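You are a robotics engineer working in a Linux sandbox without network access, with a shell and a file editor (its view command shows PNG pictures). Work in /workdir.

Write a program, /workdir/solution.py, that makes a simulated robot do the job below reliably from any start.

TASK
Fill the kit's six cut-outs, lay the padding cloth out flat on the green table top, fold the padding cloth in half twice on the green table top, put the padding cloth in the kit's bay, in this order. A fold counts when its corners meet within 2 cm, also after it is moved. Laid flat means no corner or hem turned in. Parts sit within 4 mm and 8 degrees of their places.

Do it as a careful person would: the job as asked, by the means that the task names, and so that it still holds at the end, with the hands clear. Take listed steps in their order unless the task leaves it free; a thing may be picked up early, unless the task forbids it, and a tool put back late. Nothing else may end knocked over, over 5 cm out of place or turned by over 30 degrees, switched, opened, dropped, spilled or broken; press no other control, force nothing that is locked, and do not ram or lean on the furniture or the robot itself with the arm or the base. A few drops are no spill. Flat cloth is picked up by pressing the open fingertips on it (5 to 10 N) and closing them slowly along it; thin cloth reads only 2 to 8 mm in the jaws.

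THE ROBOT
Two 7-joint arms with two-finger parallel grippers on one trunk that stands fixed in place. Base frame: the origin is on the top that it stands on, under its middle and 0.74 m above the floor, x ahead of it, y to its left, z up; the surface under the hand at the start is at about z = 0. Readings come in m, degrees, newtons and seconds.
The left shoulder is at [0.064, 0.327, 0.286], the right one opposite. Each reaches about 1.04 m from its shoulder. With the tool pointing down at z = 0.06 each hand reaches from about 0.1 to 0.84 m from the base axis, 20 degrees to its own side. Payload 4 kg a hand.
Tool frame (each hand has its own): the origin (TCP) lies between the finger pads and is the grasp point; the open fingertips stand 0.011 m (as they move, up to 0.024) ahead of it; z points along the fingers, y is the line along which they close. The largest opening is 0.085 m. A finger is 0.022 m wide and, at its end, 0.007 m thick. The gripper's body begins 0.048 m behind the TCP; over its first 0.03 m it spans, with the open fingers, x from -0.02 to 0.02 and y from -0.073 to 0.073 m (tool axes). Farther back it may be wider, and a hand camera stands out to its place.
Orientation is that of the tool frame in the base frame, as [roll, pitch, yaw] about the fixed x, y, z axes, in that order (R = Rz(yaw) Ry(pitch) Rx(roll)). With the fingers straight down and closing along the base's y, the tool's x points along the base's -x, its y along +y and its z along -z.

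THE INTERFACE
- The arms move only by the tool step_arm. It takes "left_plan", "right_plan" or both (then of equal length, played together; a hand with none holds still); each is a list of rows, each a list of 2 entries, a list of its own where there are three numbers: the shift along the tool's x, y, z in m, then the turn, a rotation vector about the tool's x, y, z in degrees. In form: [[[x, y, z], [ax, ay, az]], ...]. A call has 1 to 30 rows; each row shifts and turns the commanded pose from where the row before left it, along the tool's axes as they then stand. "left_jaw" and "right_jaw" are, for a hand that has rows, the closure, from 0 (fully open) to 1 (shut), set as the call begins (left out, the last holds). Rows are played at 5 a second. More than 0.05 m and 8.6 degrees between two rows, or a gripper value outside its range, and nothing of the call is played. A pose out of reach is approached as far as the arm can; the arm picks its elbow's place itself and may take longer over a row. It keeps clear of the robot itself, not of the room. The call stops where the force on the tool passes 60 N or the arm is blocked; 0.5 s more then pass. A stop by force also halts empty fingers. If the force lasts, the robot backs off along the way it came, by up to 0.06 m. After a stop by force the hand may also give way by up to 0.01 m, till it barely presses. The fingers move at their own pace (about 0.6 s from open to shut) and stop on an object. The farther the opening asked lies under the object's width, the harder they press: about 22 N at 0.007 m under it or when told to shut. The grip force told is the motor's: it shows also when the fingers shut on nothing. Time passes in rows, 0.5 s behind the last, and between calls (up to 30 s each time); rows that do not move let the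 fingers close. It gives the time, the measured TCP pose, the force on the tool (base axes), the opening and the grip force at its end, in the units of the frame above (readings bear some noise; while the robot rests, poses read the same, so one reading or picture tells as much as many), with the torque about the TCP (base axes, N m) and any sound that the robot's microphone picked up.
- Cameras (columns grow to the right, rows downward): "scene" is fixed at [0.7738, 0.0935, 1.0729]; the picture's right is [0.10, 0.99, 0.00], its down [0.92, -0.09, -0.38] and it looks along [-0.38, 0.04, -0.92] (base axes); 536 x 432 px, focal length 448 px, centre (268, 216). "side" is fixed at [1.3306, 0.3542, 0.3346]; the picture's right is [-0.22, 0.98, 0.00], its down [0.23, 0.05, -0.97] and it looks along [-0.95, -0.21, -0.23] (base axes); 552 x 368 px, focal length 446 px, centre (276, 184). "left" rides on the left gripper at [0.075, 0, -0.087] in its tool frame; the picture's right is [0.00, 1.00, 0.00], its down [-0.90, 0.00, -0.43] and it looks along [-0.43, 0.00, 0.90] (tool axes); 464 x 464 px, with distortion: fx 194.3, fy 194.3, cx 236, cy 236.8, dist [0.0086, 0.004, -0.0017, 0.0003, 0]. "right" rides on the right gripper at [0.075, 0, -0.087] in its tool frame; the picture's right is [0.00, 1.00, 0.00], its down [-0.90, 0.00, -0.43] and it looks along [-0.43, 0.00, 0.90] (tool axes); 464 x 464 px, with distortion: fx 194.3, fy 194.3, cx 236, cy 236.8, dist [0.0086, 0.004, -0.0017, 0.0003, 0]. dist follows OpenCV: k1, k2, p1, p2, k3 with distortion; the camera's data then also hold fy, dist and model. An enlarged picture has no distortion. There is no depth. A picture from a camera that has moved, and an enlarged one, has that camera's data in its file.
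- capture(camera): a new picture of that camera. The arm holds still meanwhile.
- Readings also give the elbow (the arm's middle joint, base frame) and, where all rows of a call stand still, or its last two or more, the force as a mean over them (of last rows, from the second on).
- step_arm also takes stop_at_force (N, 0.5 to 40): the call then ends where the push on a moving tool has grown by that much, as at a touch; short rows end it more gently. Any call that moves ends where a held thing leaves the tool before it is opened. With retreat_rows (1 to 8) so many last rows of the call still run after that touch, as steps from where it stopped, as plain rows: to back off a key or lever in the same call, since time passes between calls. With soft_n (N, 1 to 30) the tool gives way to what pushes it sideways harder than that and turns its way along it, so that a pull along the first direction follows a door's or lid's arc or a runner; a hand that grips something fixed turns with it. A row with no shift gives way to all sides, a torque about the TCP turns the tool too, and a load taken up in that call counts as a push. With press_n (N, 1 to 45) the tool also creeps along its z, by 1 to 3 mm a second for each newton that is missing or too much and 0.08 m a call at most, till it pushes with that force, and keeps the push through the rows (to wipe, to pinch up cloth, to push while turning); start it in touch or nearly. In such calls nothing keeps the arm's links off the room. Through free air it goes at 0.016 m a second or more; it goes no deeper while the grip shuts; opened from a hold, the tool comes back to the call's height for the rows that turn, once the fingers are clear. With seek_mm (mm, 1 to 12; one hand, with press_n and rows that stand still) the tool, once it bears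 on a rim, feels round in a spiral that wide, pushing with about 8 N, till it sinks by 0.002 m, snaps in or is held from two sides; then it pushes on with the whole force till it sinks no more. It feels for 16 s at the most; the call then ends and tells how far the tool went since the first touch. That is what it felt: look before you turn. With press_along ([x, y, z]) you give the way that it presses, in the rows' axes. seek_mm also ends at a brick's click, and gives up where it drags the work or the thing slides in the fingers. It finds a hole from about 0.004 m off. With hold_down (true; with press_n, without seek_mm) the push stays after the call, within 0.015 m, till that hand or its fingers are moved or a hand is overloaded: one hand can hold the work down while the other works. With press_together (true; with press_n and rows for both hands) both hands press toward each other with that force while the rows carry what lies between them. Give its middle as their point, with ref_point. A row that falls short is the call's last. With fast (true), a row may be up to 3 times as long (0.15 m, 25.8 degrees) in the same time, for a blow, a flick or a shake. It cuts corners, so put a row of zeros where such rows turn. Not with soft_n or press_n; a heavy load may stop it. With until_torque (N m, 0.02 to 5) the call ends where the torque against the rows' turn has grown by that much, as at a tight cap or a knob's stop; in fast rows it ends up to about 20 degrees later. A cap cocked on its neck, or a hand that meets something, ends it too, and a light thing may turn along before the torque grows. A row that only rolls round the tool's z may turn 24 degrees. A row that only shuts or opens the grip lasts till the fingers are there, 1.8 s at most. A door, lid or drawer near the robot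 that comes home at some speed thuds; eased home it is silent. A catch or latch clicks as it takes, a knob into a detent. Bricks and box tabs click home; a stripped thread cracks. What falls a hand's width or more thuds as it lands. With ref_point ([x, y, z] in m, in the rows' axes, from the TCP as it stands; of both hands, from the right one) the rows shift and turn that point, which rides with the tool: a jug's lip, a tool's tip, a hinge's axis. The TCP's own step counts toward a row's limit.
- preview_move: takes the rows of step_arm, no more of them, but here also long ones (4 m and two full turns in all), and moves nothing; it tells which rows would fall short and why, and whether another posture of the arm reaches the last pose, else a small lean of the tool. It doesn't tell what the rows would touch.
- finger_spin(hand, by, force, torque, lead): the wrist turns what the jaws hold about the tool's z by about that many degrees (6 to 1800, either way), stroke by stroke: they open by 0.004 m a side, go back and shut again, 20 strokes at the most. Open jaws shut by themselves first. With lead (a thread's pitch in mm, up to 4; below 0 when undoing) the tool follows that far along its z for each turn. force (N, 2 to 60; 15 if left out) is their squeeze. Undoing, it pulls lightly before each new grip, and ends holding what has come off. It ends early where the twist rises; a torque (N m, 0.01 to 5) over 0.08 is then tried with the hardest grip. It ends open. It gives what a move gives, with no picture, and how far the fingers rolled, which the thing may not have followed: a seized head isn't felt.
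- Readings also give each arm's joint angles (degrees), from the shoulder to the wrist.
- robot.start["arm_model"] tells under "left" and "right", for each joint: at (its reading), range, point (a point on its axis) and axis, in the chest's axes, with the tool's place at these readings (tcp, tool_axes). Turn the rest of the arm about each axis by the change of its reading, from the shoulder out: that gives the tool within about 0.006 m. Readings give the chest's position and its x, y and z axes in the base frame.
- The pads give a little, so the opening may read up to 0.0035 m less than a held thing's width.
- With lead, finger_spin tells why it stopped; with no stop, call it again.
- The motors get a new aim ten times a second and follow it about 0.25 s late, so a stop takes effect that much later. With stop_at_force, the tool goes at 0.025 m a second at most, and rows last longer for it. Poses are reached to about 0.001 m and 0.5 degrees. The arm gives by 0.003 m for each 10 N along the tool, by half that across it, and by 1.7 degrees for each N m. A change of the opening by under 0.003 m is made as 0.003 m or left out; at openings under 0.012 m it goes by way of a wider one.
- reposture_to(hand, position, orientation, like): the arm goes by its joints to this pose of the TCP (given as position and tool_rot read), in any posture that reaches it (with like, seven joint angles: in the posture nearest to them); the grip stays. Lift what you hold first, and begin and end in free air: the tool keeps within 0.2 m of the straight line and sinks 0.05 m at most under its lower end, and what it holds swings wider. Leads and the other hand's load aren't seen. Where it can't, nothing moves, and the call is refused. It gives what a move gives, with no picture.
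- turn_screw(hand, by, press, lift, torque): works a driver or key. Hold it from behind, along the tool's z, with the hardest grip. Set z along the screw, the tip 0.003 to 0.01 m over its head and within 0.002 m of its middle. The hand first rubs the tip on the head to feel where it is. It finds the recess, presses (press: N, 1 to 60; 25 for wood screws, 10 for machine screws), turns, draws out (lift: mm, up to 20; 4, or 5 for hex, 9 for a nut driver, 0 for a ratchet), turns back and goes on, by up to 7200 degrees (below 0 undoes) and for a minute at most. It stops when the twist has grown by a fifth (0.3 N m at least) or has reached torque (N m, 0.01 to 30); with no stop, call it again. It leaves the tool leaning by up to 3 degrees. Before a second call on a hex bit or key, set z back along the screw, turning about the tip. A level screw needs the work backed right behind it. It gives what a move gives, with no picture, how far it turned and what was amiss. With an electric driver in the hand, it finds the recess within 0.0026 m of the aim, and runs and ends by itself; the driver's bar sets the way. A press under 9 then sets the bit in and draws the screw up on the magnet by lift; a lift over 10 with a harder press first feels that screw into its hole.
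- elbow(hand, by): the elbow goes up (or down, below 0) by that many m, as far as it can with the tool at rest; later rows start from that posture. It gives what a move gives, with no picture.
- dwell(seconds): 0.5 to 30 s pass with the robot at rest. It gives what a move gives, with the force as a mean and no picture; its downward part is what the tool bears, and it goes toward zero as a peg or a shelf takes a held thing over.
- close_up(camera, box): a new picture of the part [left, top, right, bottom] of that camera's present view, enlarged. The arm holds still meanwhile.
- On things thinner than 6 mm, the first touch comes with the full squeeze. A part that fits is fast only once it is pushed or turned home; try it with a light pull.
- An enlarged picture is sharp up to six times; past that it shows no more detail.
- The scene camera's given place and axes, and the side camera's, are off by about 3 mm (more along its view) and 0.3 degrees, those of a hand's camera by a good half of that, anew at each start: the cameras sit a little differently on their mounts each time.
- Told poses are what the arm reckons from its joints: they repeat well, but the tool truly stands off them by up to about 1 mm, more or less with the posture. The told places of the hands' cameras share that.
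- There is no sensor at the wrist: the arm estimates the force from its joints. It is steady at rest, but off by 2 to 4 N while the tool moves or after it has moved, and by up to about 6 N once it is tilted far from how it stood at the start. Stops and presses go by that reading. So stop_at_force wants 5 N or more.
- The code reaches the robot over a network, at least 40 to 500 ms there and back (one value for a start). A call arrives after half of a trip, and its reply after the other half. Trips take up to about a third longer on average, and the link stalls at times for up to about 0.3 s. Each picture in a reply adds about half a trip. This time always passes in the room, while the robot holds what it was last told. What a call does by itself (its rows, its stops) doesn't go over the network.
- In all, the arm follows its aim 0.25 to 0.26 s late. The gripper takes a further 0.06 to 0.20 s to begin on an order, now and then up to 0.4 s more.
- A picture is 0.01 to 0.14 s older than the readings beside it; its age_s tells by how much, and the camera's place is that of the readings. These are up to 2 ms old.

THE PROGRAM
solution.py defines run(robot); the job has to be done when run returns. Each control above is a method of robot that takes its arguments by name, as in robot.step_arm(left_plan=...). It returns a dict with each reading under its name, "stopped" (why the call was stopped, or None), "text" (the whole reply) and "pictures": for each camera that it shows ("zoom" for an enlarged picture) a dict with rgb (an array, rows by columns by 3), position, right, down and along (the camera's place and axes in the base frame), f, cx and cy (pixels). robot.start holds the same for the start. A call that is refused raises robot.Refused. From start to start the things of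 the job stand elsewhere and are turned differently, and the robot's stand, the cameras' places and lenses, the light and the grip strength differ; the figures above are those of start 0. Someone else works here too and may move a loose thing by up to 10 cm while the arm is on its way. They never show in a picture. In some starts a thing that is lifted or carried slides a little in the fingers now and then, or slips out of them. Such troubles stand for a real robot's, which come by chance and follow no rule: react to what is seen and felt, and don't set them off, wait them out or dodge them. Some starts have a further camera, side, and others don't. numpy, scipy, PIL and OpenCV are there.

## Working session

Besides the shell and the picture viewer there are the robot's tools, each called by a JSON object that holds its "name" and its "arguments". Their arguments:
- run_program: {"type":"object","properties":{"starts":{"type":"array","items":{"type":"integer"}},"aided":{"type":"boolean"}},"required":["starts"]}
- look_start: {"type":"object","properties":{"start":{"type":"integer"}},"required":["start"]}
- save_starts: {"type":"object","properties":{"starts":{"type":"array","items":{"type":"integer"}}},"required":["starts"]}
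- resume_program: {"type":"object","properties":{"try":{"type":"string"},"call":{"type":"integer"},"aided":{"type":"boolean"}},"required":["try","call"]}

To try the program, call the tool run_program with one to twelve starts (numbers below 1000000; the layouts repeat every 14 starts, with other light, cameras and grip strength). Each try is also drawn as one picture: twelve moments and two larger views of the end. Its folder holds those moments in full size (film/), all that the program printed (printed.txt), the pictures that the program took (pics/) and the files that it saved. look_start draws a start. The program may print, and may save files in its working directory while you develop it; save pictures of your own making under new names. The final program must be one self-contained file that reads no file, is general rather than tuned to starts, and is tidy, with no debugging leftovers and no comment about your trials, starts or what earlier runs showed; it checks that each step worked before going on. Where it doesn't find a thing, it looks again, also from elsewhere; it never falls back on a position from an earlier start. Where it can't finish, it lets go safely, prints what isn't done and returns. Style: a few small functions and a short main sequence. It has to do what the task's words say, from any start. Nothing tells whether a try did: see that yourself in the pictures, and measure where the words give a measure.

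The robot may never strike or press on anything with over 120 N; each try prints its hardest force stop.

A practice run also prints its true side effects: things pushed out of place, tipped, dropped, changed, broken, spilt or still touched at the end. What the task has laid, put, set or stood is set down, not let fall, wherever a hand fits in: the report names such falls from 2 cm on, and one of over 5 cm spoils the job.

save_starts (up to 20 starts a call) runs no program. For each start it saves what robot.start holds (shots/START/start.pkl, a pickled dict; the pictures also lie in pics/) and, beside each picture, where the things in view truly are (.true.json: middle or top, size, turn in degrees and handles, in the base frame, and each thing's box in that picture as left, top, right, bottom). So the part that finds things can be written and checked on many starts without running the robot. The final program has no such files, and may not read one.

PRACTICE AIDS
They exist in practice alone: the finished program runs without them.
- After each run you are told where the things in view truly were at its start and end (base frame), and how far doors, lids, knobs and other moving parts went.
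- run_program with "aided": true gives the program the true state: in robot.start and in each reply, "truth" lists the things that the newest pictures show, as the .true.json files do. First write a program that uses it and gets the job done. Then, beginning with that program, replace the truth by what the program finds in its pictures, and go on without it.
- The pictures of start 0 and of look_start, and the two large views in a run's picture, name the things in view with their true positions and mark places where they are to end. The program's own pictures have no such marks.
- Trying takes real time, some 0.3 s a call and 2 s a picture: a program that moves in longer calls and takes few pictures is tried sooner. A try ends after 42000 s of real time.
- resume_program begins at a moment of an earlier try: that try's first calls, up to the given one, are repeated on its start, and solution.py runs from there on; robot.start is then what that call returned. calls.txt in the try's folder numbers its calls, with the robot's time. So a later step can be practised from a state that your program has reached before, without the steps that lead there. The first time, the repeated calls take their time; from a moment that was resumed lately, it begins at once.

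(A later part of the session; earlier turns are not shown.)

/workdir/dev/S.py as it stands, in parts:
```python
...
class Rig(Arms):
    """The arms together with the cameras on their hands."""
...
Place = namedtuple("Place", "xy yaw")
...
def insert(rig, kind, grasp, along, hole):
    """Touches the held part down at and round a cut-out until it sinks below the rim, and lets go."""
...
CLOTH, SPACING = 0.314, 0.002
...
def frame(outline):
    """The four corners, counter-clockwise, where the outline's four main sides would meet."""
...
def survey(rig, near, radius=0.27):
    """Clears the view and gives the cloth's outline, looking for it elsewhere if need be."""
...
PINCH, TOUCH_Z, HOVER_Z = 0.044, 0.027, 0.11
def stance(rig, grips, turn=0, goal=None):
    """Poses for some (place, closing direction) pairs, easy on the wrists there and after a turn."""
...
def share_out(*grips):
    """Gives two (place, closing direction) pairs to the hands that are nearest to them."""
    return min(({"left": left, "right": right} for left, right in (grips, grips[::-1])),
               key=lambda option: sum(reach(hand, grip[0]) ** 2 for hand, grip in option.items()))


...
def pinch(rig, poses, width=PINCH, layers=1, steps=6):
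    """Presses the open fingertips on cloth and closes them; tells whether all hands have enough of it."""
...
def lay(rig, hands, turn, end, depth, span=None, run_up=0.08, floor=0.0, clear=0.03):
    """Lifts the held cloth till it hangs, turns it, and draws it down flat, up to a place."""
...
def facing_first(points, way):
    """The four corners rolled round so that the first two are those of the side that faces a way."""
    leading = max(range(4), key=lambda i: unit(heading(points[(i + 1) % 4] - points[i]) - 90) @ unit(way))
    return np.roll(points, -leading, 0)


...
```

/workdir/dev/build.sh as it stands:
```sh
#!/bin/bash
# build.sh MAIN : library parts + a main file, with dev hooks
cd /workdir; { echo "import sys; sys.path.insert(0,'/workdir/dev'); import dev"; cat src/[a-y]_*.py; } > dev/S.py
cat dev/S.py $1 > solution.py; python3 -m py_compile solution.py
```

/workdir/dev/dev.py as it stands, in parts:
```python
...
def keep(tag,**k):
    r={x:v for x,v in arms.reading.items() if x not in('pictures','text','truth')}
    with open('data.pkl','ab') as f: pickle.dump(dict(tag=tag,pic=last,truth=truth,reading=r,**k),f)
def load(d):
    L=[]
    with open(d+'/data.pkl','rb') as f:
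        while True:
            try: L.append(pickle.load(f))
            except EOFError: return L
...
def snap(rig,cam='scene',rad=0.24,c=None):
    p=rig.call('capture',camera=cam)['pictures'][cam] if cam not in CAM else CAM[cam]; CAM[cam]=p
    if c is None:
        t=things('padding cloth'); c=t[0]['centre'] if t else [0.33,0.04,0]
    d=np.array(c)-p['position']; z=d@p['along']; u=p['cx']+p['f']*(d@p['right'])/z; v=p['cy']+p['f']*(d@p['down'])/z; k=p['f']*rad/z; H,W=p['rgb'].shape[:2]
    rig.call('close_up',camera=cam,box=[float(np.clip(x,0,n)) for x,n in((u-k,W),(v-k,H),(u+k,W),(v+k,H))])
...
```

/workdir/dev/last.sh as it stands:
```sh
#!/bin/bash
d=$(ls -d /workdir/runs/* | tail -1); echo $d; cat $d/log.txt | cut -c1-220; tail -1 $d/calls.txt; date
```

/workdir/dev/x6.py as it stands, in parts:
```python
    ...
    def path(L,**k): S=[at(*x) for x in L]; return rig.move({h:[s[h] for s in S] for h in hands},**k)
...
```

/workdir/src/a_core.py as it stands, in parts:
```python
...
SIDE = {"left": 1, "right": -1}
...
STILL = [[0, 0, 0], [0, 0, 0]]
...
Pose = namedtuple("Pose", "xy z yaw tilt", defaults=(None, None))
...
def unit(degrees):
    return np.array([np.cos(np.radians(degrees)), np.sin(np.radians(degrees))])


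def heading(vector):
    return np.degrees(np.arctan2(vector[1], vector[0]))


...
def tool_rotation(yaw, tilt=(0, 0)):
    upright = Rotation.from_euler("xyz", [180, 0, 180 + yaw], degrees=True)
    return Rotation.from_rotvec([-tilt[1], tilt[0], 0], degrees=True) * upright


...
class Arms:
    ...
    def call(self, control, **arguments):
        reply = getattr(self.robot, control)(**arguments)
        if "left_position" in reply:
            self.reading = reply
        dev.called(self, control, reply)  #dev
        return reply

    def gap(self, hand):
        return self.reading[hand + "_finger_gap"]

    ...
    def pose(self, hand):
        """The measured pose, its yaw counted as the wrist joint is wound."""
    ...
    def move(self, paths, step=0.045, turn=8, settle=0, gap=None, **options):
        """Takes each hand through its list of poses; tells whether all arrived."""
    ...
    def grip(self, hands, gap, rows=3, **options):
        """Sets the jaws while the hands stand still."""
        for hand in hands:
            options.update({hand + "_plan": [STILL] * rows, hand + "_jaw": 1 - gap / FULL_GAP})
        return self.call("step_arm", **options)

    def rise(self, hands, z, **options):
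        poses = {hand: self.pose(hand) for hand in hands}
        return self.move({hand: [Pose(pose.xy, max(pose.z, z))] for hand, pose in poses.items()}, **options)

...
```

View /workdir/dev/m1.png

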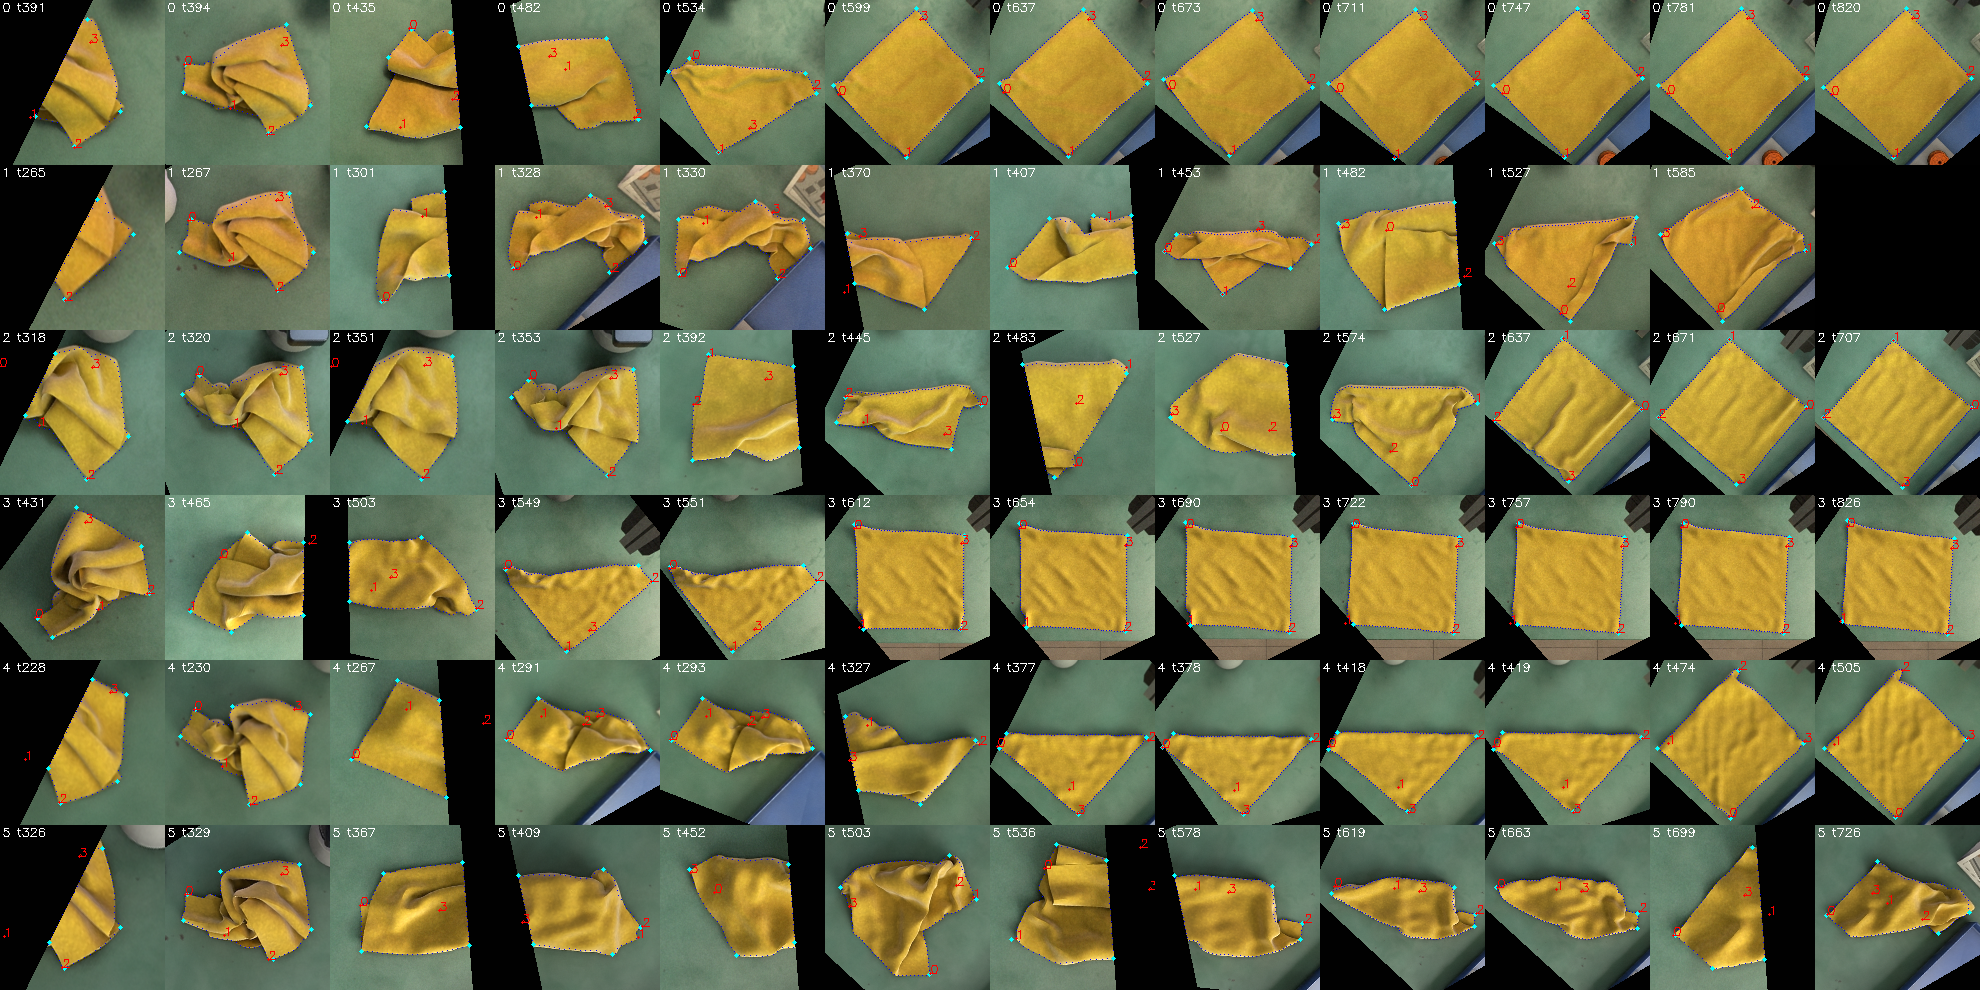

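```bash
cd /workdir && for s in 0 3; do echo == $s; sed -n '/CLOTH calls/,$p' runs/060_start$s/log.txt | grep -vE "pinched|gap|preview" | cut -c1-200 | tail -42; done
```

```text
== 0
 1048 frame [287. 312. 277. 317.] [421. 424.] hems [280. 315. 264. 318.] missing [ 0.  6. 12.  2.]
 1068   # stretched 12 (228 -352 1) (474 -318 1) (424 -17 1) (182 -42 1) open 0.89 top 0.015 sides [248 305 243 313] diag [389 401]
 1086   # survey area 0.89 (228 -352 1) (474 -318 1) (424 -17 1) (182 -42 1) open 0.89 top 0.015 sides [248 305 243 313] diag [389 401]
 1086 frame [284. 316. 276. 316.] [419. 425.] hems [278. 318. 267. 317.] missing [1. 6. 7. 1.]
 1104   # stretched 12 (229 -354 1) (474 -318 1) (424 -17 1) (184 -42 1) open 0.88 top 0.015 sides [247 305 242 314] diag [389 400]
 1124   # survey area 0.89 (229 -354 1) (474 -318 1) (424 -17 1) (184 -42 1) open 0.88 top 0.015 sides [247 305 242 314] diag [389 400]
 1124 frame [284. 314. 275. 317.] [420. 423.] hems [278. 317. 266. 319.] missing [1. 7. 7. 2.]
 1124 hem cost 0.8645
 1124 hem [0.5617 0.1115] [0.299  0.2939] 89.39 86.22 c1@2mm c2@14mm way 45 turn -10.56
 1162   # hang (81 -360 41) (127 -327 294) (151 -57 311) (93 -49 37) open 0.21 top 0.319 sides [259 271 280 311] diag [411 380]
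 1169   # laid (197 -342 1) (443 -326 8) (458 -55 13) (215 -30 1) open 0.85 top 0.023 sides [247 271 245 313] diag [389 374]
 1187 reposture left [-175.5 -39.1 -117.1 55.2 -34.9 102 44.4]
 1202   # SURVEY 4 area 0.89 (197 -342 1) (444 -338 1) (464 -48 12) (215 -30 1) open 0.88 top 0.016 sides [248 291 250 313] diag [398 384]
 1202 frame [284. 304. 281. 322.] [422. 421.] hems [282. 297. 280. 320.] missing [ 3. 10.  3.  4.]
 1221   # stretched 46 (196 -342 1) (444 -338 1) (474 -48 2) (225 -30 1) open 0.89 top 0.016 sides [248 291 250 313] diag [404 378]
 1239   # survey area 0.90 (196 -342 1) (444 -338 1) (474 -48 2) (225 -30 1) open 0.89 top 0.016 sides [248 291 250 313] diag [404 378]
 1239 frame [282. 308. 285. 322.] [428. 419.] hems [282. 293. 279. 320.] missing [ 3. 12.  3.  7.]
 1260   # stretched 47 (199 -335 1) (445 -339 1) (487 -50 3) (236 -24 1) open 0.89 top 0.016 sides [245 292 252 313] diag [405 378]
 1277   # survey area 0.90 (199 -335 1) (445 -339 1) (487 -50 3) (236 -24 1) open 0.89 top 0.016 sides [245 292 252 313] diag [405 378]
 1277 frame [280. 309. 287. 321.] [430. 418.] hems [282. 296. 284. 319.] missing [ 3. 12.  2.  3.]
 1294   # stretched 44 (199 -339 1) (443 -334 1) (486 -51 3) (235 -26 1) open 0.89 top 0.015 sides [245 287 252 315] diag [407 372]
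 1311   # survey area 0.90 (199 -339 1) (443 -334 1) (486 -51 3) (235 -26 1) open 0.89 top 0.015 sides [245 287 252 315] diag [407 372]
 1311 frame [284. 305. 283. 322.] [428. 417.] hems [280. 298. 282. 319.] missing [2. 8. 2. 2.]
 1329   # stretched 46 (205 -344 1) (450 -331 1) (486 -50 3) (235 -30 1) open 0.89 top 0.014 sides [245 283 251 315] diag [406 369]
 1348   # survey area 0.90 (205 -344 1) (450 -331 1) (486 -50 3) (235 -30 1) open 0.89 top 0.014 sides [245 283 251 315] diag [406 369]
 1348 frame [286. 305. 283. 322.] [428. 418.] hems [280. 295. 282. 319.] missing [ 2. 10.  2.  3.]
 1366   # stretched 31 (205 -345 1) (448 -337 1) (490 -56 3) (238 -33 1) open 0.89 top 0.013 sides [243 285 254 314] diag [406 370]
 1383   # survey area 0.90 (205 -345 1) (448 -337 1) (490 -56 3) (238 -33 1) open 0.89 top 0.013 sides [243 285 254 314] diag [406 370]
 1383 frame [280. 307. 286. 320.] [428. 417.] hems [274. 299. 282. 319.] missing [ 2. 10.  1.  3.]
 1402   # stretched 27 (204 -346 1) (445 -342 1) (493 -62 3) (241 -35 1) open 0.89 top 0.013 sides [241 285 253 313] diag [405 369]
 1417   # survey area 0.90 (204 -346 1) (445 -342 1) (493 -62 3) (241 -35 1) open 0.89 top 0.013 sides [241 285 253 313] diag [405 369]
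 1417 frame [279. 307. 287. 321.] [428. 417.] hems [274. 298. 284. 319.] missing [ 2. 10.  0.  3.]
 1437   # stretched 12 (206 -351 1) (445 -340 1) (489 -60 3) (237 -36 1) open 0.88 top 0.014 sides [239 283 253 317] diag [406 368]
 1456   # survey area 0.90 (206 -351 1) (445 -340 1) (489 -60 3) (237 -36 1) open 0.88 top 0.014 sides [239 283 253 317] diag [406 368]
 1456 frame [279. 305. 286. 323.] [430. 414.] hems [274. 297. 280. 320.] missing [3. 9. 2. 3.]
 1456 hem cost 0.5905
 1456 hem [0.5703 0.0671] [0.3864 0.3052] 98.22 84.62 c1@16mm c2@2mm way 45 turn 7.193
 1493   # hang (49 -373 51) (109 -321 300) (144 -67 300) (88 -74 22) open 0.2 top 0.314 sides [261 256 284 303] diag [405 373]
 1500   # laid (200 -360 1) (426 -320 12) (453 -63 5) (203 -45 1) open 0.85 top 0.021 sides [230 259 251 315] diag [390 355]
 1503    short right 0.01415 [0.55   0.0598 0.0288] None at [  0.5586   0.0486   0.0292 223.      -0.6138   0.6582] [38.4 58.6 1.9 63.4 -0.8 58 6]
 1506 FAILED the cloth could not be laid out flat
 1506 real 2325
== 3
  672   # stretched 48 (198 -152 1) (484 -148 4) (507 151 1) (255 156 1) open 0.89 top 0.017 sides [286 300 252 313] diag [433 381]
  691   # survey area 0.89 (198 -152 1) (484 -148 4) (507 151 1) (255 156 1) open 0.89 top 0.017 sides [286 300 252 313] diag [433 381]
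  691 frame [309. 282. 315. 285.] [405. 437.] hems [296. 279. 314. 297.] missing [12.  2.  2.  7.]
  706   # stretched 30 (200 -153 1) (483 -171 4) (509 143 1) (257 155 1) open 0.91 top 0.016 sides [284 315 252 313] diag [428 397]
  722   # survey area 0.91 (200 -153 1) (483 -171 4) (509 143 1) (257 155 1) open 0.91 top 0.016 sides [284 315 252 313] diag [428 397]
  722 frame [315. 283. 313. 289.] [416. 434.] hems [312. 281. 312. 278.] missing [17.  4.  2.  6.]
  738   # brushed (200 -153 1) (483 -171 4) (509 143 1) (257 155 1) open 0.91 top 0.016 sides [284 315 252 313] diag [428 397]
  757   # survey area 0.91 (200 -153 1) (483 -171 4) (509 143 1) (257 155 1) open 0.91 top 0.016 sides [284 315 252 313] diag [428 397]
  757 frame [316. 283. 312. 289.] [416. 434.] hems [311. 280. 312. 280.] missing [16.  5.  2.  7.]
  773   # brushed (200 -153 1) (483 -171 4) (509 143 1) (257 155 1) open 0.91 top 0.016 sides [284 315 252 313] diag [428 397]
  791   # survey area 0.91 (200 -153 1) (483 -171 4) (509 143 1) (257 155 1) open 0.91 top 0.016 sides [284 315 252 313] diag [428 397]
  791 frame [316. 283. 313. 289.] [416. 434.] hems [310. 279. 312. 284.] missing [13.  4.  2.  7.]
  808   # stretched 42 (193 -152 1) (473 -173 4) (507 139 1) (258 154 1) open 0.9 top 0.017 sides [281 314 249 313] diag [428 391]
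  827   # survey area 0.90 (193 -152 1) (473 -173 4) (507 139 1) (258 154 1) open 0.9 top 0.017 sides [281 314 249 313] diag [428 391]
  827 frame [314. 278. 311. 291.] [412. 433.] hems [309. 277. 311. 289.] missing [9. 4. 1. 7.]
  845   # stretched 37 (203 -159 1) (484 -173 4) (508 139 1) (259 150 1) open 0.91 top 0.016 sides [281 313 249 314] diag [426 394]
  864   # survey area 0.91 (203 -159 1) (484 -173 4) (508 139 1) (259 150 1) open 0.91 top 0.016 sides [281 313 249 314] diag [426 394]
  864 frame [313. 280. 314. 293.] [414. 434.] hems [306. 278. 312. 274.] missing [23.  5.  2.  4.]
  864 hem cost 1.264
  864 hem [0.5103 0.1417] [0.2312 0.1582] 90.05 91.95 c2@3mm c3@28mm way 0 turn -87.11
  901   # hang (127 153 57) (139 -116 43) (158 -121 286) (133 112 289) open 0.16 top 0.323 sides [270 244 234 236] diag [358 335]
  905    stopped: stopped in row 13 (right hand): the held thing left the tool; the commanded pose is now the measured one
  905   # laid (134 192 1) (277 -81 3) (203 74 8) (336 140 129) open 0.37 top 0.164 sides [308 172 192 245] diag [137 261]
  928   # SURVEY 3 area 0.41 (135 192 1) (277 -81 3) (205 74 7) (351 147 11) open 0.41 top 0.054 sides [308 171 163 221] diag [137 240]
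  928 hem cost 0.8858
  928 hem [0.1338 0.1867] [ 0.2799 -0.0823] 86.9 83.64 c0@5mm c1@3mm way 180 turn -28.31
  963   # hang (494 127 302) (491 -131 313) (520 -143 17) (502 130 35) open 0.13 top 0.318 sides [258 298 274 267] diag [393 381]
  969   # laid (183 133 18) (183 -132 24) (480 -157 1) (445 133 1) open 0.86 top 0.032 sides [265 299 292 263] diag [415 373]
  994   # SURVEY 4 area 0.89 (177 138 1) (168 -147 11) (476 -160 1) (440 128 1) open 0.89 top 0.026 sides [285 308 290 263] diag [422 387]
  994 frame [267. 308. 300. 314.] [428. 413.] hems [255. 296. 295. 312.] missing [20. 16.  3.  3.]
 1010   # brushed (177 138 1) (168 -147 11) (476 -161 1) (440 128 1) open 0.89 top 0.026 sides [285 308 291 263] diag [423 387]
 1031   # survey area 0.89 (177 138 1) (168 -147 11) (476 -161 1) (440 128 1) open 0.89 top 0.026 sides [285 308 291 263] diag [423 387]
 1031 frame [267. 309. 300. 314.] [428. 413.] hems [254. 294. 295. 311.] missing [21. 17.  2.  4.]
 1046   # brushed (177 138 1) (168 -147 11) (476 -161 1) (440 128 1) open 0.89 top 0.026 sides [285 308 291 263] diag [423 387]
 1066   # survey area 0.89 (177 138 1) (168 -147 11) (476 -161 1) (440 128 1) open 0.89 top 0.026 sides [285 308 291 263] diag [423 387]
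 1066 frame [266. 310. 300. 313.] [428. 413.] hems [252. 297. 295. 312.] missing [22. 16.  3.  3.]
 1066 hem cost 0.8219
 1066 hem [0.1825 0.1498] [ 0.1673 -0.1505] 90.01 92.63 c0@13mm c1@3mm way 180 turn 3.263
 1094   # hang (482 127 305) (492 -126 307) (488 -138 53) (526 147 63) open 0.18 top 0.317 sides [253 254 288 247] diag [366 368]
 1100   # laid (174 127 21) (185 -130 22) (447 -143 1) (445 146 13) open 0.78 top 0.031 sides [257 263 289 272] diag [384 379]
 1105 FAILED the cloth could not be laid out flat
 1105 real 1742
```

```bash
cd /workdir && ROW=1 python3 dev/vw.py 12 165 cloth '060_start6@:12' '060_start7@:12' '060_start9@:12' '060_start10@:12' '060_start12@:12' '060_start13@:12'
```

```text
(no output)
```

View /workdir/dev/m1.png

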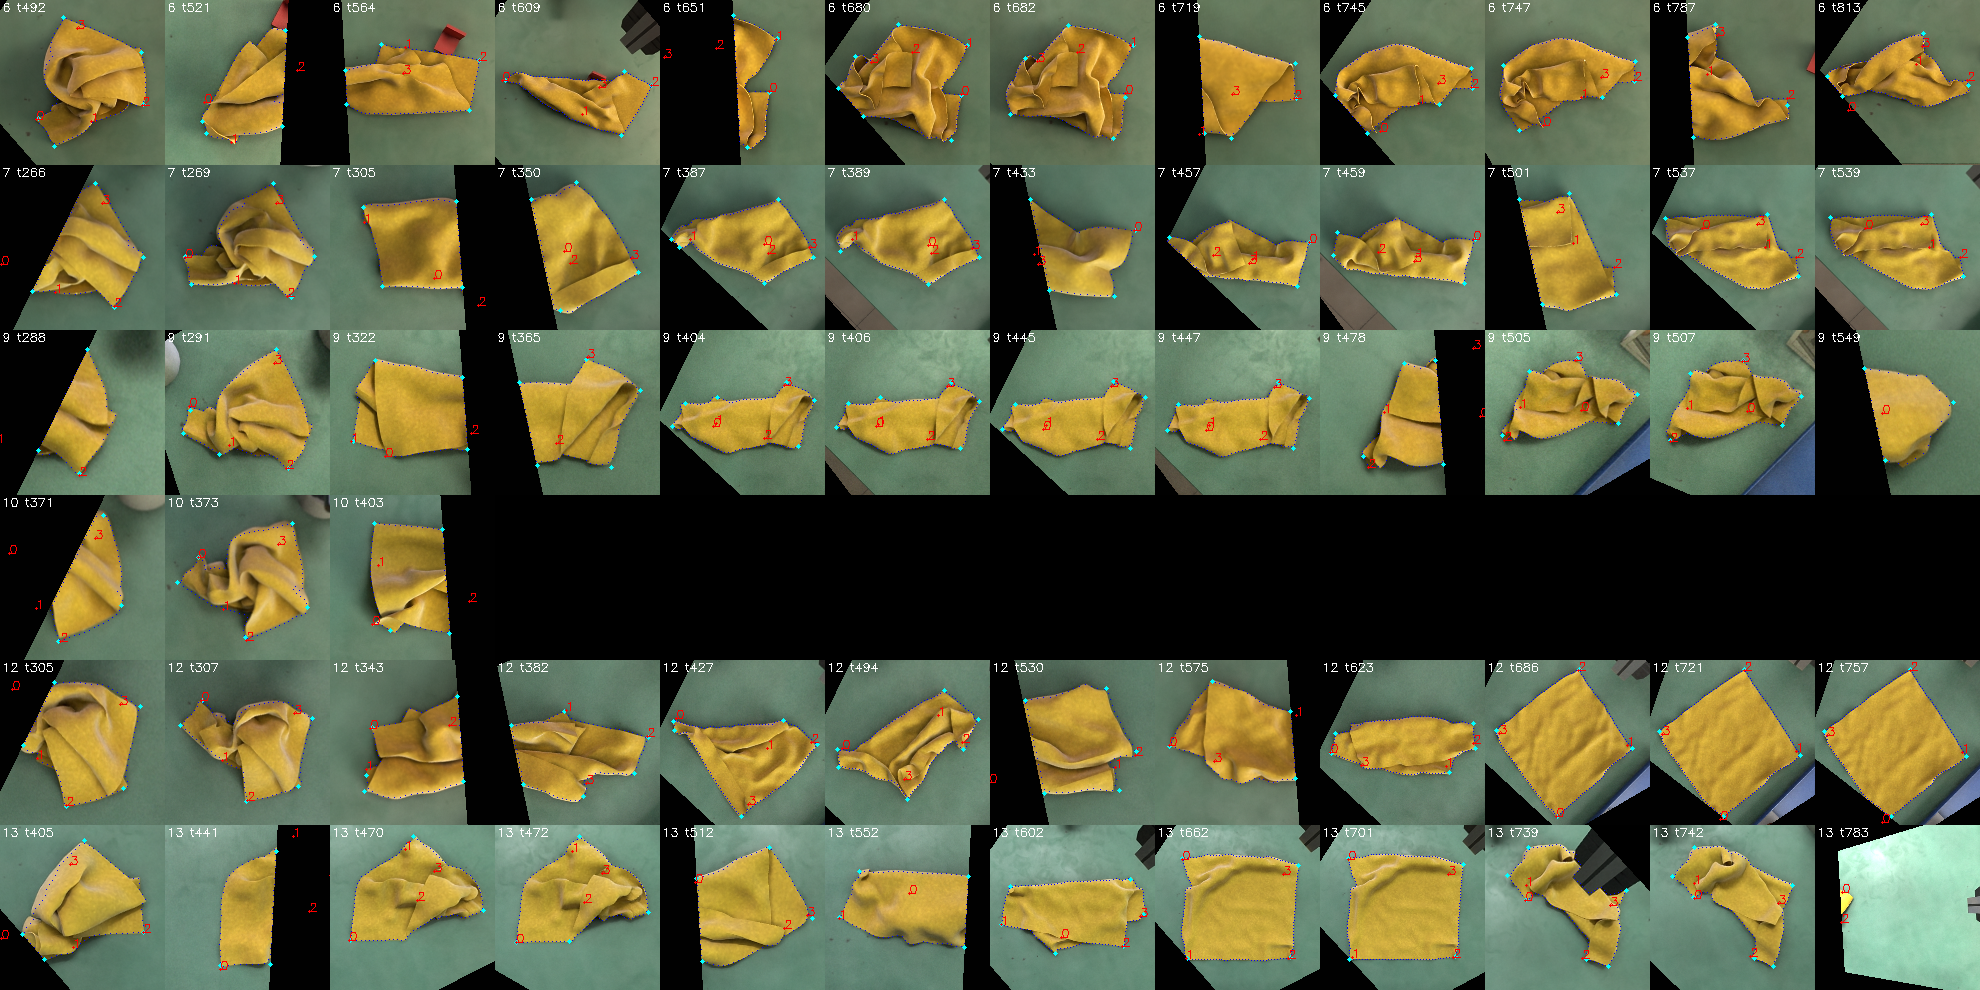

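```bash
cd /workdir && for s in 0 2 3 4 12 13; do echo == $s; sed -n '/CLOTH calls/,$p' runs/060_start$s/log.txt | grep -vE "preview|reposture" | awk '/ hem \[/{c++} c==1' | head -9 | cut -c1-190; done
```

```text
== 0
  535 hem [ 0.4607 -0.033 ] [0.3054 0.2272] 94.32 89.21 c1@2mm c2@15mm way 45 turn 13.59
  558   pinched [[left 0.0104 16.7 [0.2998 0.2018] 203.9] [right 0.0023 22.3 [ 0.4373 -0.0249] 208.9]]
  558   # pinched (78 -223 8) (308 -332 9) (358 -71 8) (313 -247 1) open 0.51 top 0.033 sides [254 266 182 236] diag [318 85]
  567   gaps [0.01 0.0023]
  567   # hang (74 -359 42) (131 -325 293) (133 -65 295) (98 -60 43) open 0.16 top 0.316 sides [260 260 254 300] diag [393 365]
  574   # laid (195 -346 1) (448 -325 6) (434 -66 2) (211 -38 1) open 0.8 top 0.022 sides [253 258 225 309] diag [368 372]
  599   # SURVEY 2 area 0.85 (195 -346 1) (448 -334 1) (433 -41 1) (211 -38 1) open 0.83 top 0.022 sides [253 294 222 309] diag [387 379]
  599 frame [280. 307. 265. 315.] [408. 419.] hems [278. 294. 264. 307.] missing [ 9. 12.  3.  4.]
  619   # stretched 62 (199 -340 1) (448 -334 1) (448 -42 1) (223 -33 1) open 0.84 top 0.021 sides [249 293 224 309] diag [389 376]
== 2
  575 hem [ 0.3279 -0.1464] [0.4944 0.0537] 88.89 87.1 c3@5mm c0@1mm way 45 turn 86.33
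  600   pinched [[left 0.002 23.7 [0.4706 0.0506] 139.7] [right 0.0025 24 [ 0.3128 -0.127 ] 173.4]]
  600   # pinched (371 -303 22) (351 -43 1) (288 -287 1) (136 -320 13) open 0.54 top 0.031 sides [261 252 157 236] diag [86 351]
  609   gaps [0.002 0.0025]
  609   # hang (133 -65 311) (103 -76 24) (111 -378 41) (124 -317 293) open 0.15 top 0.311 sides [289 303 260 253] diag [414 362]
  615   # laid (439 -63 19) (135 -77 1) (167 -385 4) (441 -318 7) open 0.9 top 0.021 sides [305 309 282 256] diag [422 390]
  637   # SURVEY 4 area 0.92 (444 -62 10) (139 -76 1) (165 -385 4) (438 -356 10) open 0.92 top 0.02 sides [306 310 275 294] diag [427 410]
  637 frame [286. 300. 308. 314.] [432. 422.] hems [285. 292. 305. 307.] missing [3. 4. 5. 6.]
  655   # stretched 41 (444 -59 10) (139 -76 1) (153 -388 4) (458 -356 10) open 0.98 top 0.011 sides [305 313 306 297] diag [439 425]
== 3
  551 hem [0.4773 0.0196] [0.2799 0.2601] 101.7 89.68 c1@6mm c2@2mm way 0 turn -39.58
  577   pinched [[left 0.0061 3.9 [0.284  0.2328] 222.5] [right 0.0061 3.2 [0.4527 0.0262] 213.4]]
  577   # pinched (243 -157 1) (466 32 11) (293 242 12) (415 83 5) open 0.55 top 0.034 sides [292 272 201 295] diag [402 72]
  585   gaps [0.0025 0.0025]
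  585   # hang (121 -170 57) (153 -130 290) (159 131 291) (154 137 45) open 0.15 top 0.32 sides [239 261 246 309] diag [383 362]
  591   # laid (197 -162 1) (483 -132 6) (489 130 8) (241 150 1) open 0.86 top 0.022 sides [288 262 249 315] diag [413 372]
  612   # SURVEY 2 area 0.90 (197 -162 1) (484 -148 4) (491 147 1) (241 150 1) open 0.89 top 0.017 sides [287 295 250 315] diag [427 385]
  612 frame [302. 278. 319. 293.] [410. 434.] hems [280. 277. 316. 298.] missing [15.  7.  3.  4.]
  630   # stretched 49 (197 -157 1) (484 -148 4) (498 152 1) (247 153 1) open 0.89 top 0.017 sides [287 300 251 314] diag [431 383]
== 4
  378 hem [ 0.282 -0.193] [0.4796 0.0438] 92.25 96.29 c0@1mm c3@4mm way 45 turn 85.24
  397   pinched [[left 0.0015 38.1 [0.4549 0.035 ] 145.6] [right 0.0024 37.2 [ 0.2829 -0.1661] 140.7]]
  397   # pinched (84 -332 13) (299 -278 1) (360 -16 4) (347 -301 29) open 0.54 top 0.029 sides [222 269 286 265] diag [419 60]
  420   # SURVEY 3 area 0.56 (72 -339 1) (298 -279 1) (360 -16 5) (369 -310 1) open 0.58 top 0.016 sides [234 269 294 298] diag [433 77]
  420 hem cost 1.308
== 12
  428 hem [0.4884 0.0304] [0.3044 0.2265] 84.72 90 c3@37mm c2@17mm way 45 turn 2.169
  454   pinched [[left 0.0068 4.9 [0.3063 0.2017] 228.1] [right 0.0077 17 [0.4636 0.0332] 223.1]]
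  454   # pinched (80 -247 1) (291 -150 1) (371 -71 8) (345 -301 25) open 0.48 top 0.036 sides [233 112 232 272] diag [340 162]
  463   gaps [0.0077 0.0088]
  463   # hang (29 -286 39) (112 -58 45) (139 -68 298) (110 -318 312) open 0.13 top 0.318 sides [243 255 252 287] diag [356 373]
  466    stopped: stopped in row 11 (right hand): the held thing left the tool; the commanded pose is now the measured one
  466   # laid (120 -271 1) (221 -63 1) (281 -57 168) (273 -222 16) open 0.33 top 0.187 sides [231 178 225 162] diag [316 168]
  494   # SURVEY 2 area 0.35 (120 -272 1) (221 -63 1) (304 -69 29) (269 -221 16) open 0.35 top 0.036 sides [233 88 156 159] diag [276 166]
  494 hem cost 2.352
== 13
  602 hem [ 0.3464 -0.1562] [0.3992 0.1395] 97.81 90.57 c1@0mm c2@2mm way 0 turn 10.17
  628   pinched [[left 0.002 26.8 [0.3809 0.122 ] 173.5] [right 0.0028 3.8 [ 0.3331 -0.1381] 167.5]]
  628   # pinched (419 -28 1) (348 -142 15) (390 121 25) (328 181 1) open 0.48 top 0.028 sides [135 267 90 228] diag [154 324]
  634   gaps [0.002 0.0032]
  634   # hang (128 -129 50) (180 -130 295) (179 131 304) (128 156 64) open 0.17 top 0.326 sides [250 261 247 285] diag [367 371]
  640   # laid (233 -149 9) (506 -129 12) (499 130 19) (274 124 1) open 0.8 top 0.037 sides [274 259 226 276] diag [386 343]
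  662   # SURVEY 3 area 0.84 (233 -149 9) (500 -138 1) (500 136 14) (274 124 1) open 0.83 top 0.036 sides [267 274 227 276] diag [391 346]
  662 frame [294. 273. 303. 287.] [415. 404.] hems [278. 256. 308. 270.] missing [14.  3. 15. 16.]
  679   # brushed (232 -149 7) (500 -138 1) (500 136 14) (274 124 1) open 0.83 top 0.036 sides [268 274 227 276] diag [391 346]
```

```bash
cd /workdir && cat runs/060_start0/printed.txt | tail -30; ls runs/060_start0; python3 - <<'E'
import sys; sys.path.insert(0,'dev')
import dev
L=dev.load('runs/060_start0')
print([t for t in L[-1]['truth'] if 'cloth' in t['name']])
E
```

```text
calls.txt
data.pkl
film
film.png
log.txt
pics
printed.txt
room.png
solution.py
[{'name': 'padding cloth', 'centre': [0.218, -0.084, 0.183], 'corners': [[0.149, 0.054, 0.3], [0.115, 0.036, 0.256], [0.327, -0.211, 0.051], [0.327, -0.211, 0.051]], 'top_z': 0.314, 'own_corners': [[0.327, -0.211, 0.051], [0.304, -0.15, 0.3], [0.149, 0.054, 0.3], [0.134, 0.026, 0.022]], 'lies_open': 0.19}]
```

```bash
cd /workdir && awk '$0 ~ / (59[0-9]|60[0-2])\./' runs/060_start0/calls.txt | cut -c1-120; head -3 runs/060_start0/calls.txt; grep -E "work|tray" runs/060_start0/log.txt | head -4; cat dev/x11.py | head -30
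```

```text
278 592.4 s step_arm
279 595.3 s step_arm
280 599.1 s step_arm
281 599.5 s close_up
282 600.9 s step_arm
1 1.1 s step_arm
2 6.8 s step_arm
3 8.1 s step_arm
   25 tray 0.8462 [0.594 0.312] 45
  380 work [[0.3433 0.0683] 45] variant 1

def side(rig,r=0.14,c=None):
    dev.snap(rig,'side',r,c); dev.keep('peek')
def hem_stretch(rig,a,b,by):
    e=unit(heading(b-a)); n=unit(heading(e)+90); ends=[(a+0.011*e+0.014*n,-e),(b-0.011*e+0.014*n,e)]
    right,left=min((ends,ends[::-1]),key=lambda p:max(reach('right',p[0][0]),reach('left',p[1][0]))+0.5*(p[0][0][1]-p[1][0][1]))
    G={'left':left,'right':right}; P=stance(rig,{h:(G[h][0],heading(e)) for h in G})
    if come_down(rig,P,0):
        rig.grip(SIDE,0,rows=4,press_n=4); dev.cl('pressed')
        rig.move({h:[Pose(P[h].xy+by/2*G[h][1],rig.pose(h).z)] for h in P},step=0.003,press_n=4,settle=2); dev.cl('pulled %.0f'%(by*1000))
    rig.rise(SIDE,0.05,step=0.01); dev.cl('risen')
def tips(o):
    F=frame(o); return np.array([o[np.argmax(o@unit(heading(q-F.mean(0))))] for q in F])
def slow_pinch(rig,P,w=0.047,F=7):
    come_down(rig,P,w); rig.grip(P,w,rows=5,press_n=F)
    for g in np.arange(w-0.007,0.004,-0.007): rig.grip(P,g,rows=2,press_n=F)
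    rig.move({h:[rig.pose(h)._replace(z=rig.pose(h).z+0.0022)] for h in P}); rig.grip(P,0,rows=1)
    dev.log('pinched',[(rig.gap(h),rig.reading[h+'_grasp_force']) for h in P]); dev.cl('pinched')
def lay2(rig,hands,turn,end,depth,floor=0.0,over=0.0):
    held={h:rig.pose(h) for h in hands}; centre=np.mean([p.xy for p in held.values()],0); W=unit(end.yaw)
    def through(stops,**k):
        return rig.move({h:[Pose(xy+turned(p.xy-centre,turn*s),z,p.yaw+turn*s) for xy,z,s in stops] for h,p in held.items()},**k)
    touch=depth+0.013+floor; run=depth-0.03; start=end.xy-(run+0.09)*W if not over else end.xy-(run+0.03)*W
    through([(centre,touch+0.03+over,0)],step=0.015); dev.log('gaps',[rig.gap(h) for h in hands])
    through([(start,touch+0.03+over,1),(start,touch+0.008,1)],step=0.015,settle=4); dev.cl('hang'); side(rig)
    through([(end.xy-run*W,touch-0.015,1),(end.xy-0.5*run*W,0.03+floor+0.55*(depth-0.032),1),(end.xy-0.1*run*W,0.04+floor,1),(end.xy,0.033+floor,1)],step=0.012,settle=1); dev.cl('laid'); side(rig)
    rig.move({h:[Pose(rig.pose(h).xy+0.006*W,rig.pose(h).z)] for h in hands},gap=0.016,settle=3); dev.cl('opened')
    rig.move({h:[Pose(rig.pose(h).xy+0.01*W,0.07+floor)] for h in hands},step=0.01); dev.cl('risen'); side(rig)
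def fold2(rig,points,way,half):
    a,b,c,d=facing_first(points,way); centre,line=points.mean(0),heading(b+c-a-d)
```

```bash
cd /workdir && cat > dev/x12.py <<'E'

def side(rig,r=0.22,c=None):
    dev.snap(rig,'side',r,c); dev.keep('peek')
def shake(rig,hands,offsets,settle=6):
    P={h:rig.pose(h) for h in hands}
    plans={}
    for h,p in P.items():
        R=tool_rotation(p.yaw,p.tilt).inv()
        plans[h+'_plan']=[[R.apply(o).tolist(),[0,0,0]] for o in offsets]+[STILL]*settle
    r=rig.call('step_arm',fast=True,**plans); dev.log('  shake',r['stopped'],[rig.gap(h) for h in hands])
def run(robot):
    rig=Rig(robot); dev.RESUMED[0]=True; dev.YAW[0]=45
    work=Place(np.array([0.3433,0.0683]),45); W=unit(45); V=unit(135)
    o=survey(rig,work.xy); dev.cl('start')
    a,b,c,d=facing_first(frame(o),45); e=unit(heading(b-a)); n=-unit(heading(e)-90)
    grips=share_out((a+0.02*(e+n),heading(e)),(b+0.02*(n-e),heading(e)))
    pinch(rig,stance(rig,grips),0.042,steps=3)
    P={h:rig.pose(h) for h in SIDE}; mid=np.mean([p.xy for p in P.values()],0)
    def at(c,z): return {h:[Pose(c+SIDE[h]*0.133*V,z,P[h].yaw)] for h in SIDE}
    rig.move(at(mid-0.05*W,0.2),step=0.025); rig.move(at(work.xy,0.38),step=0.025,settle=8); dev.cl('hang'); side(rig)
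    w=np.r_[W,0]; z=np.array([0,0,1.])
    shake(rig,SIDE,[0.06*w,-0.12*w,0.12*w,-0.12*w,0.12*w,-0.06*w],0); dev.cl('fast 0.4 now'); rig.call('dwell',seconds=2); side(rig); dev.cl('fast 0.4')
    shake(rig,SIDE,[0.1*w,-0.1*w,-0.1*w,0.1*w,0.1*w,-0.1*w,-0.1*w,0.1*w],0); dev.cl('res now'); rig.call('dwell',seconds=3); side(rig); dev.cl('res')
    shake(rig,SIDE,[0.14*z,-0.14*z,0*z,0.14*z,-0.14*z,0*z,0.14*z,-0.14*z],0); dev.cl('vert now'); rig.call('dwell',seconds=2); side(rig); dev.cl('vert')
    way=225; end=Place(work.xy+(CLOTH/2-0.02)*unit(way),way)
    lay(rig,SIDE,0,end,CLOTH-0.02,run_up=0.045)
    rig.grip(SIDE,0, rows=4, press_n=4)
    wider = {hand: [Pose(rig.pose(hand).xy + 0.026 * SIDE[hand] * unit(work.yaw + 90), rig.pose(hand).z)] for hand in SIDE}
    rig.move(wider, step=0.01, gap=0.052, press_n=4); rig.rise(SIDE, HOVER_Z, step=0.02)
    o=survey(rig,work.xy); dev.cl('flipped'); side(rig)
E
dev/build.sh dev/x12.py
```

```text
(no output)
```

{"name": "resume_program", "arguments": {"try": "060_start0", "call": 281, "aided": true}}

```text
start 0: the program ran to its end; ended at 716 s after 47 calls; force stops 0; side effects: none; picture: runs/061_start0/film.png
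truly, at the start (base frame, m): lashing coil middle [0.396, -0.081, 0.013], turned -134.0 degrees; small cam buckle middle [0.424, 0.202, 0.01], turned -72.0 degrees; edge guard middle [0.487, 0.149, 0.018], turned -156.0 degrees; lashing coil middle [0.497, -0.009, 0.013], turned 40.0 degrees; small cam buckle middle [0.368, 0.095, 0.01], turned 47.0 degrees; edge guard middle [0.283, 0.094, 0.018], turned -145.0 degrees; padding cloth middle [0.198, -0.143, 0.019], its own corners [[0.172, -0.244, 0.007], [0.242, -0.173, 0.002], [0.282, -0.114, 0.001], [0.143, -0.093, 0.002]], 21% lying open; green table top top [0.276, 0.163, 0.0], turned 45.0 degrees; kit's bay top [0.54, 0.365, 0.004], turned 45.0 degrees; leaflet middle [0.362, 0.521, 0.133], turned 42.0 degrees; kit tray middle [0.594, 0.311, 0.012], turned 45.0 degrees
truly, at the end (base frame, m): lashing coil middle [0.597, 0.213, 0.029], turned -134.0 degrees; small cam buckle middle [0.649, 0.265, 0.026], turned 45.0 degrees; edge guard middle [0.746, 0.264, 0.034], turned 44.0 degrees; lashing coil middle [0.647, 0.166, 0.029], turned 25.0 degrees; small cam buckle middle [0.698, 0.217, 0.026], turned 45.0 degrees; edge guard middle [0.699, 0.313, 0.034], turned 45.0 degrees; padding cloth middle [0.299, 0.031, 0.004], its own corners [[0.514, 0.045, 0.001], [0.353, -0.112, 0.004], [0.158, 0.08, 0.005], [0.257, 0.222, 0.001]], 76% lying open; green table top top [0.276, 0.163, 0.0], turned 45.0 degrees; kit's bay top [0.54, 0.365, 0.004], turned 45.0 degrees
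```

```bash
cd /workdir && dev/last.sh; python3 dev/vw.py 4 400 cloth,peek '061_*'
```

```text
/workdir/runs/061_start0
  611   # start (195 -346 1) (448 -334 1) (433 -41 1) (211 -38 1) open 0.83 top 0.022 sides [253 294 222 309] diag [387 379]
  644   pinched [[left 0.0068 6 [0.3467 0.2562] 226.1] [right 0.0036 2.1 [0.5363 0.0752] 226.7]]
  644   # pinched (199 -347 1) (447 -325 8) (433 -64 10) (212 -38 1) open 0.81 top 0.027 sides [249 262 222 309] diag [368 371]
  650   # hang (281 -326 89) (308 -326 354) (276 -63 358) (262 -28 133) open 0.15 top 0.382 sides [266 265 228 302] diag [376 374]
  656   shake None [0.0068 0.0044]
  656   # fast 0.4 now (236 -322 89) (308 -327 353) (277 -64 357) (169 -42 152) open 0.29 top 0.381 sides [274 265 233 295] diag [375 376]
  658   # fast 0.4 (268 -329 87) (308 -326 353) (276 -63 357) (257 -28 132) open 0.15 top 0.381 sides [269 265 229 305] diag [379 375]
  664   shake None [0.0068 0.004]
  664   # res now (285 -323 87) (308 -326 353) (276 -63 358) (332 -29 142) open 0.19 top 0.382 sides [267 265 225 303] diag [376 365]
  668   # res (279 -327 87) (308 -327 354) (276 -63 358) (260 -28 132) open 0.15 top 0.382 sides [269 266 229 303] diag [379 375]
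  672   shake None [0.0068 0.0044]
  672   # vert now (271 -305 205) (307 -327 471) (277 -64 498) (258 -12 276) open 0.14 top 0.521 sides [269 266 229 301] diag [380 373]
  675   # vert (274 -305 205) (307 -327 471) (277 -64 498) (247 -18 275) open 0.14 top 0.521 sides [269 266 230 297] diag [379 371]
  684   gaps [0.0068 0.004]
  684   # hang (469 -336 24) (480 -326 291) (464 -64 291) (453 -34 56) open 0.15 top 0.31 sides [267 263 237 304] diag [381 376]
  691   # laid (397 -332 1) (170 -328 5) (163 -65 5) (339 -25 1) open 0.75 top 0.021 sides [227 263 181 312] diag [355 347]
  715   # flipped (395 -332 1) (170 -329 4) (168 -55 5) (339 -25 1) open 0.76 top 0.024 sides [225 274 173 312] diag [358 348]
328 715.8 s close_up
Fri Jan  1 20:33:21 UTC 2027
```

View /workdir/dev/m1.png

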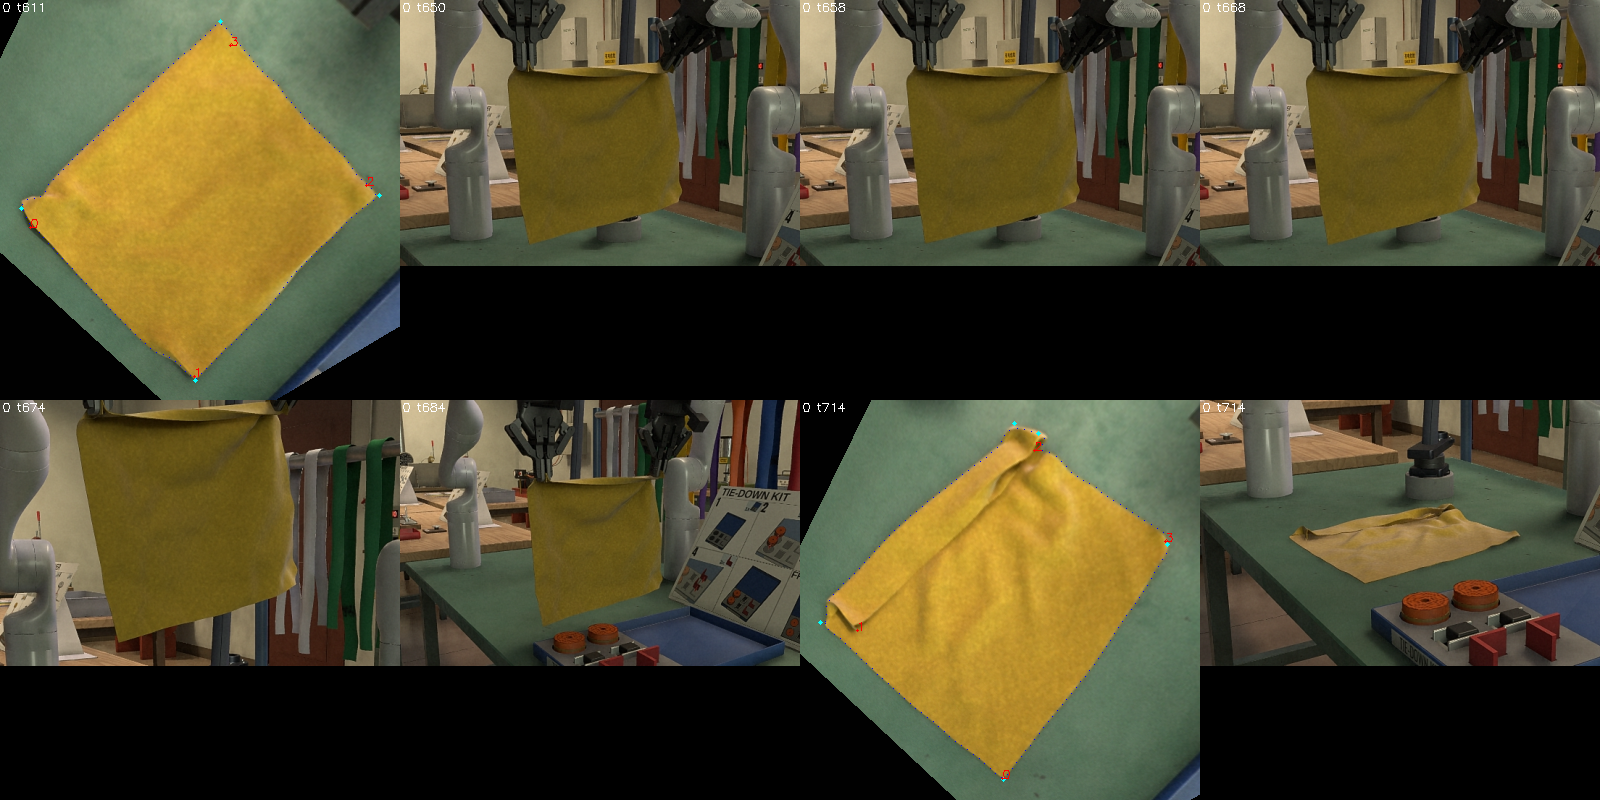

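```bash
cd /workdir && cat > dev/x12.py <<'E'

def side(rig,r=0.22,c=None):
    dev.snap(rig,'side',r,c); dev.keep('peek')
def run(robot):
    rig=Rig(robot); dev.RESUMED[0]=True; dev.YAW[0]=45
    work=Place(np.array([0.3433,0.0683]),45); W=unit(45); V=unit(135)
    o=survey(rig,work.xy); dev.cl('start')
    a,b,c,d=facing_first(frame(o),45); e=unit(heading(b-a)); n=-unit(heading(e)-90)
    grips=share_out((a+0.02*(e+n),heading(e)),(b+0.02*(n-e),heading(e)))
    pinch(rig,stance(rig,grips),0.042,steps=3)
    P={h:rig.pose(h) for h in SIDE}
    def at(*st): return {h:[Pose(dev.uv(u,-0.194+SIDE[h]*0.133),z,P[h].yaw) for u,z in st] for h in SIDE}
    def up(u=0.13):
        rig.move(at((0.38,0.15),(0.25,0.32),(u,0.32),(u,0.305)),step=0.03,settle=5); dev.cl(' hang')
    def tuck():
        up(0.17); rig.move(at((0.13,0.24),(0.17,0.225),(0.38,0.04)),step=0.02); dev.cl(' tucked')
    def down(tag,u1,z1,step,**k):
        rig.move(at((u1,z1),(0.44,0.045),(0.45,0.032)),step=step,settle=1,**k); dev.cl(tag); side(rig)
    up(); down('V1 slow .12/.06',0.25,0.245,0.02)
    tuck(); up(); down('V2 quick',0.25,0.245,0.045)
    tuck(); up(0.25); rig.move(at((0.13,0.19)),step=0.03,settle=2); dev.cl(' ironed'); rig.move(at((0.2,0.31),(0.13,0.305)),step=0.03,settle=5); dev.cl(' hang'); down('V3 iron',0.25,0.245,0.03)
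    tuck(); up(); down('V4 fast',0.25,0.245,0.12,fast=True)
    tuck(); up(); down('V5 shallower',0.31,0.235,0.03)
    up(); down('V1 again',0.25,0.245,0.02)
E
dev/build.sh dev/x12.py
```

```text
(no output)
```

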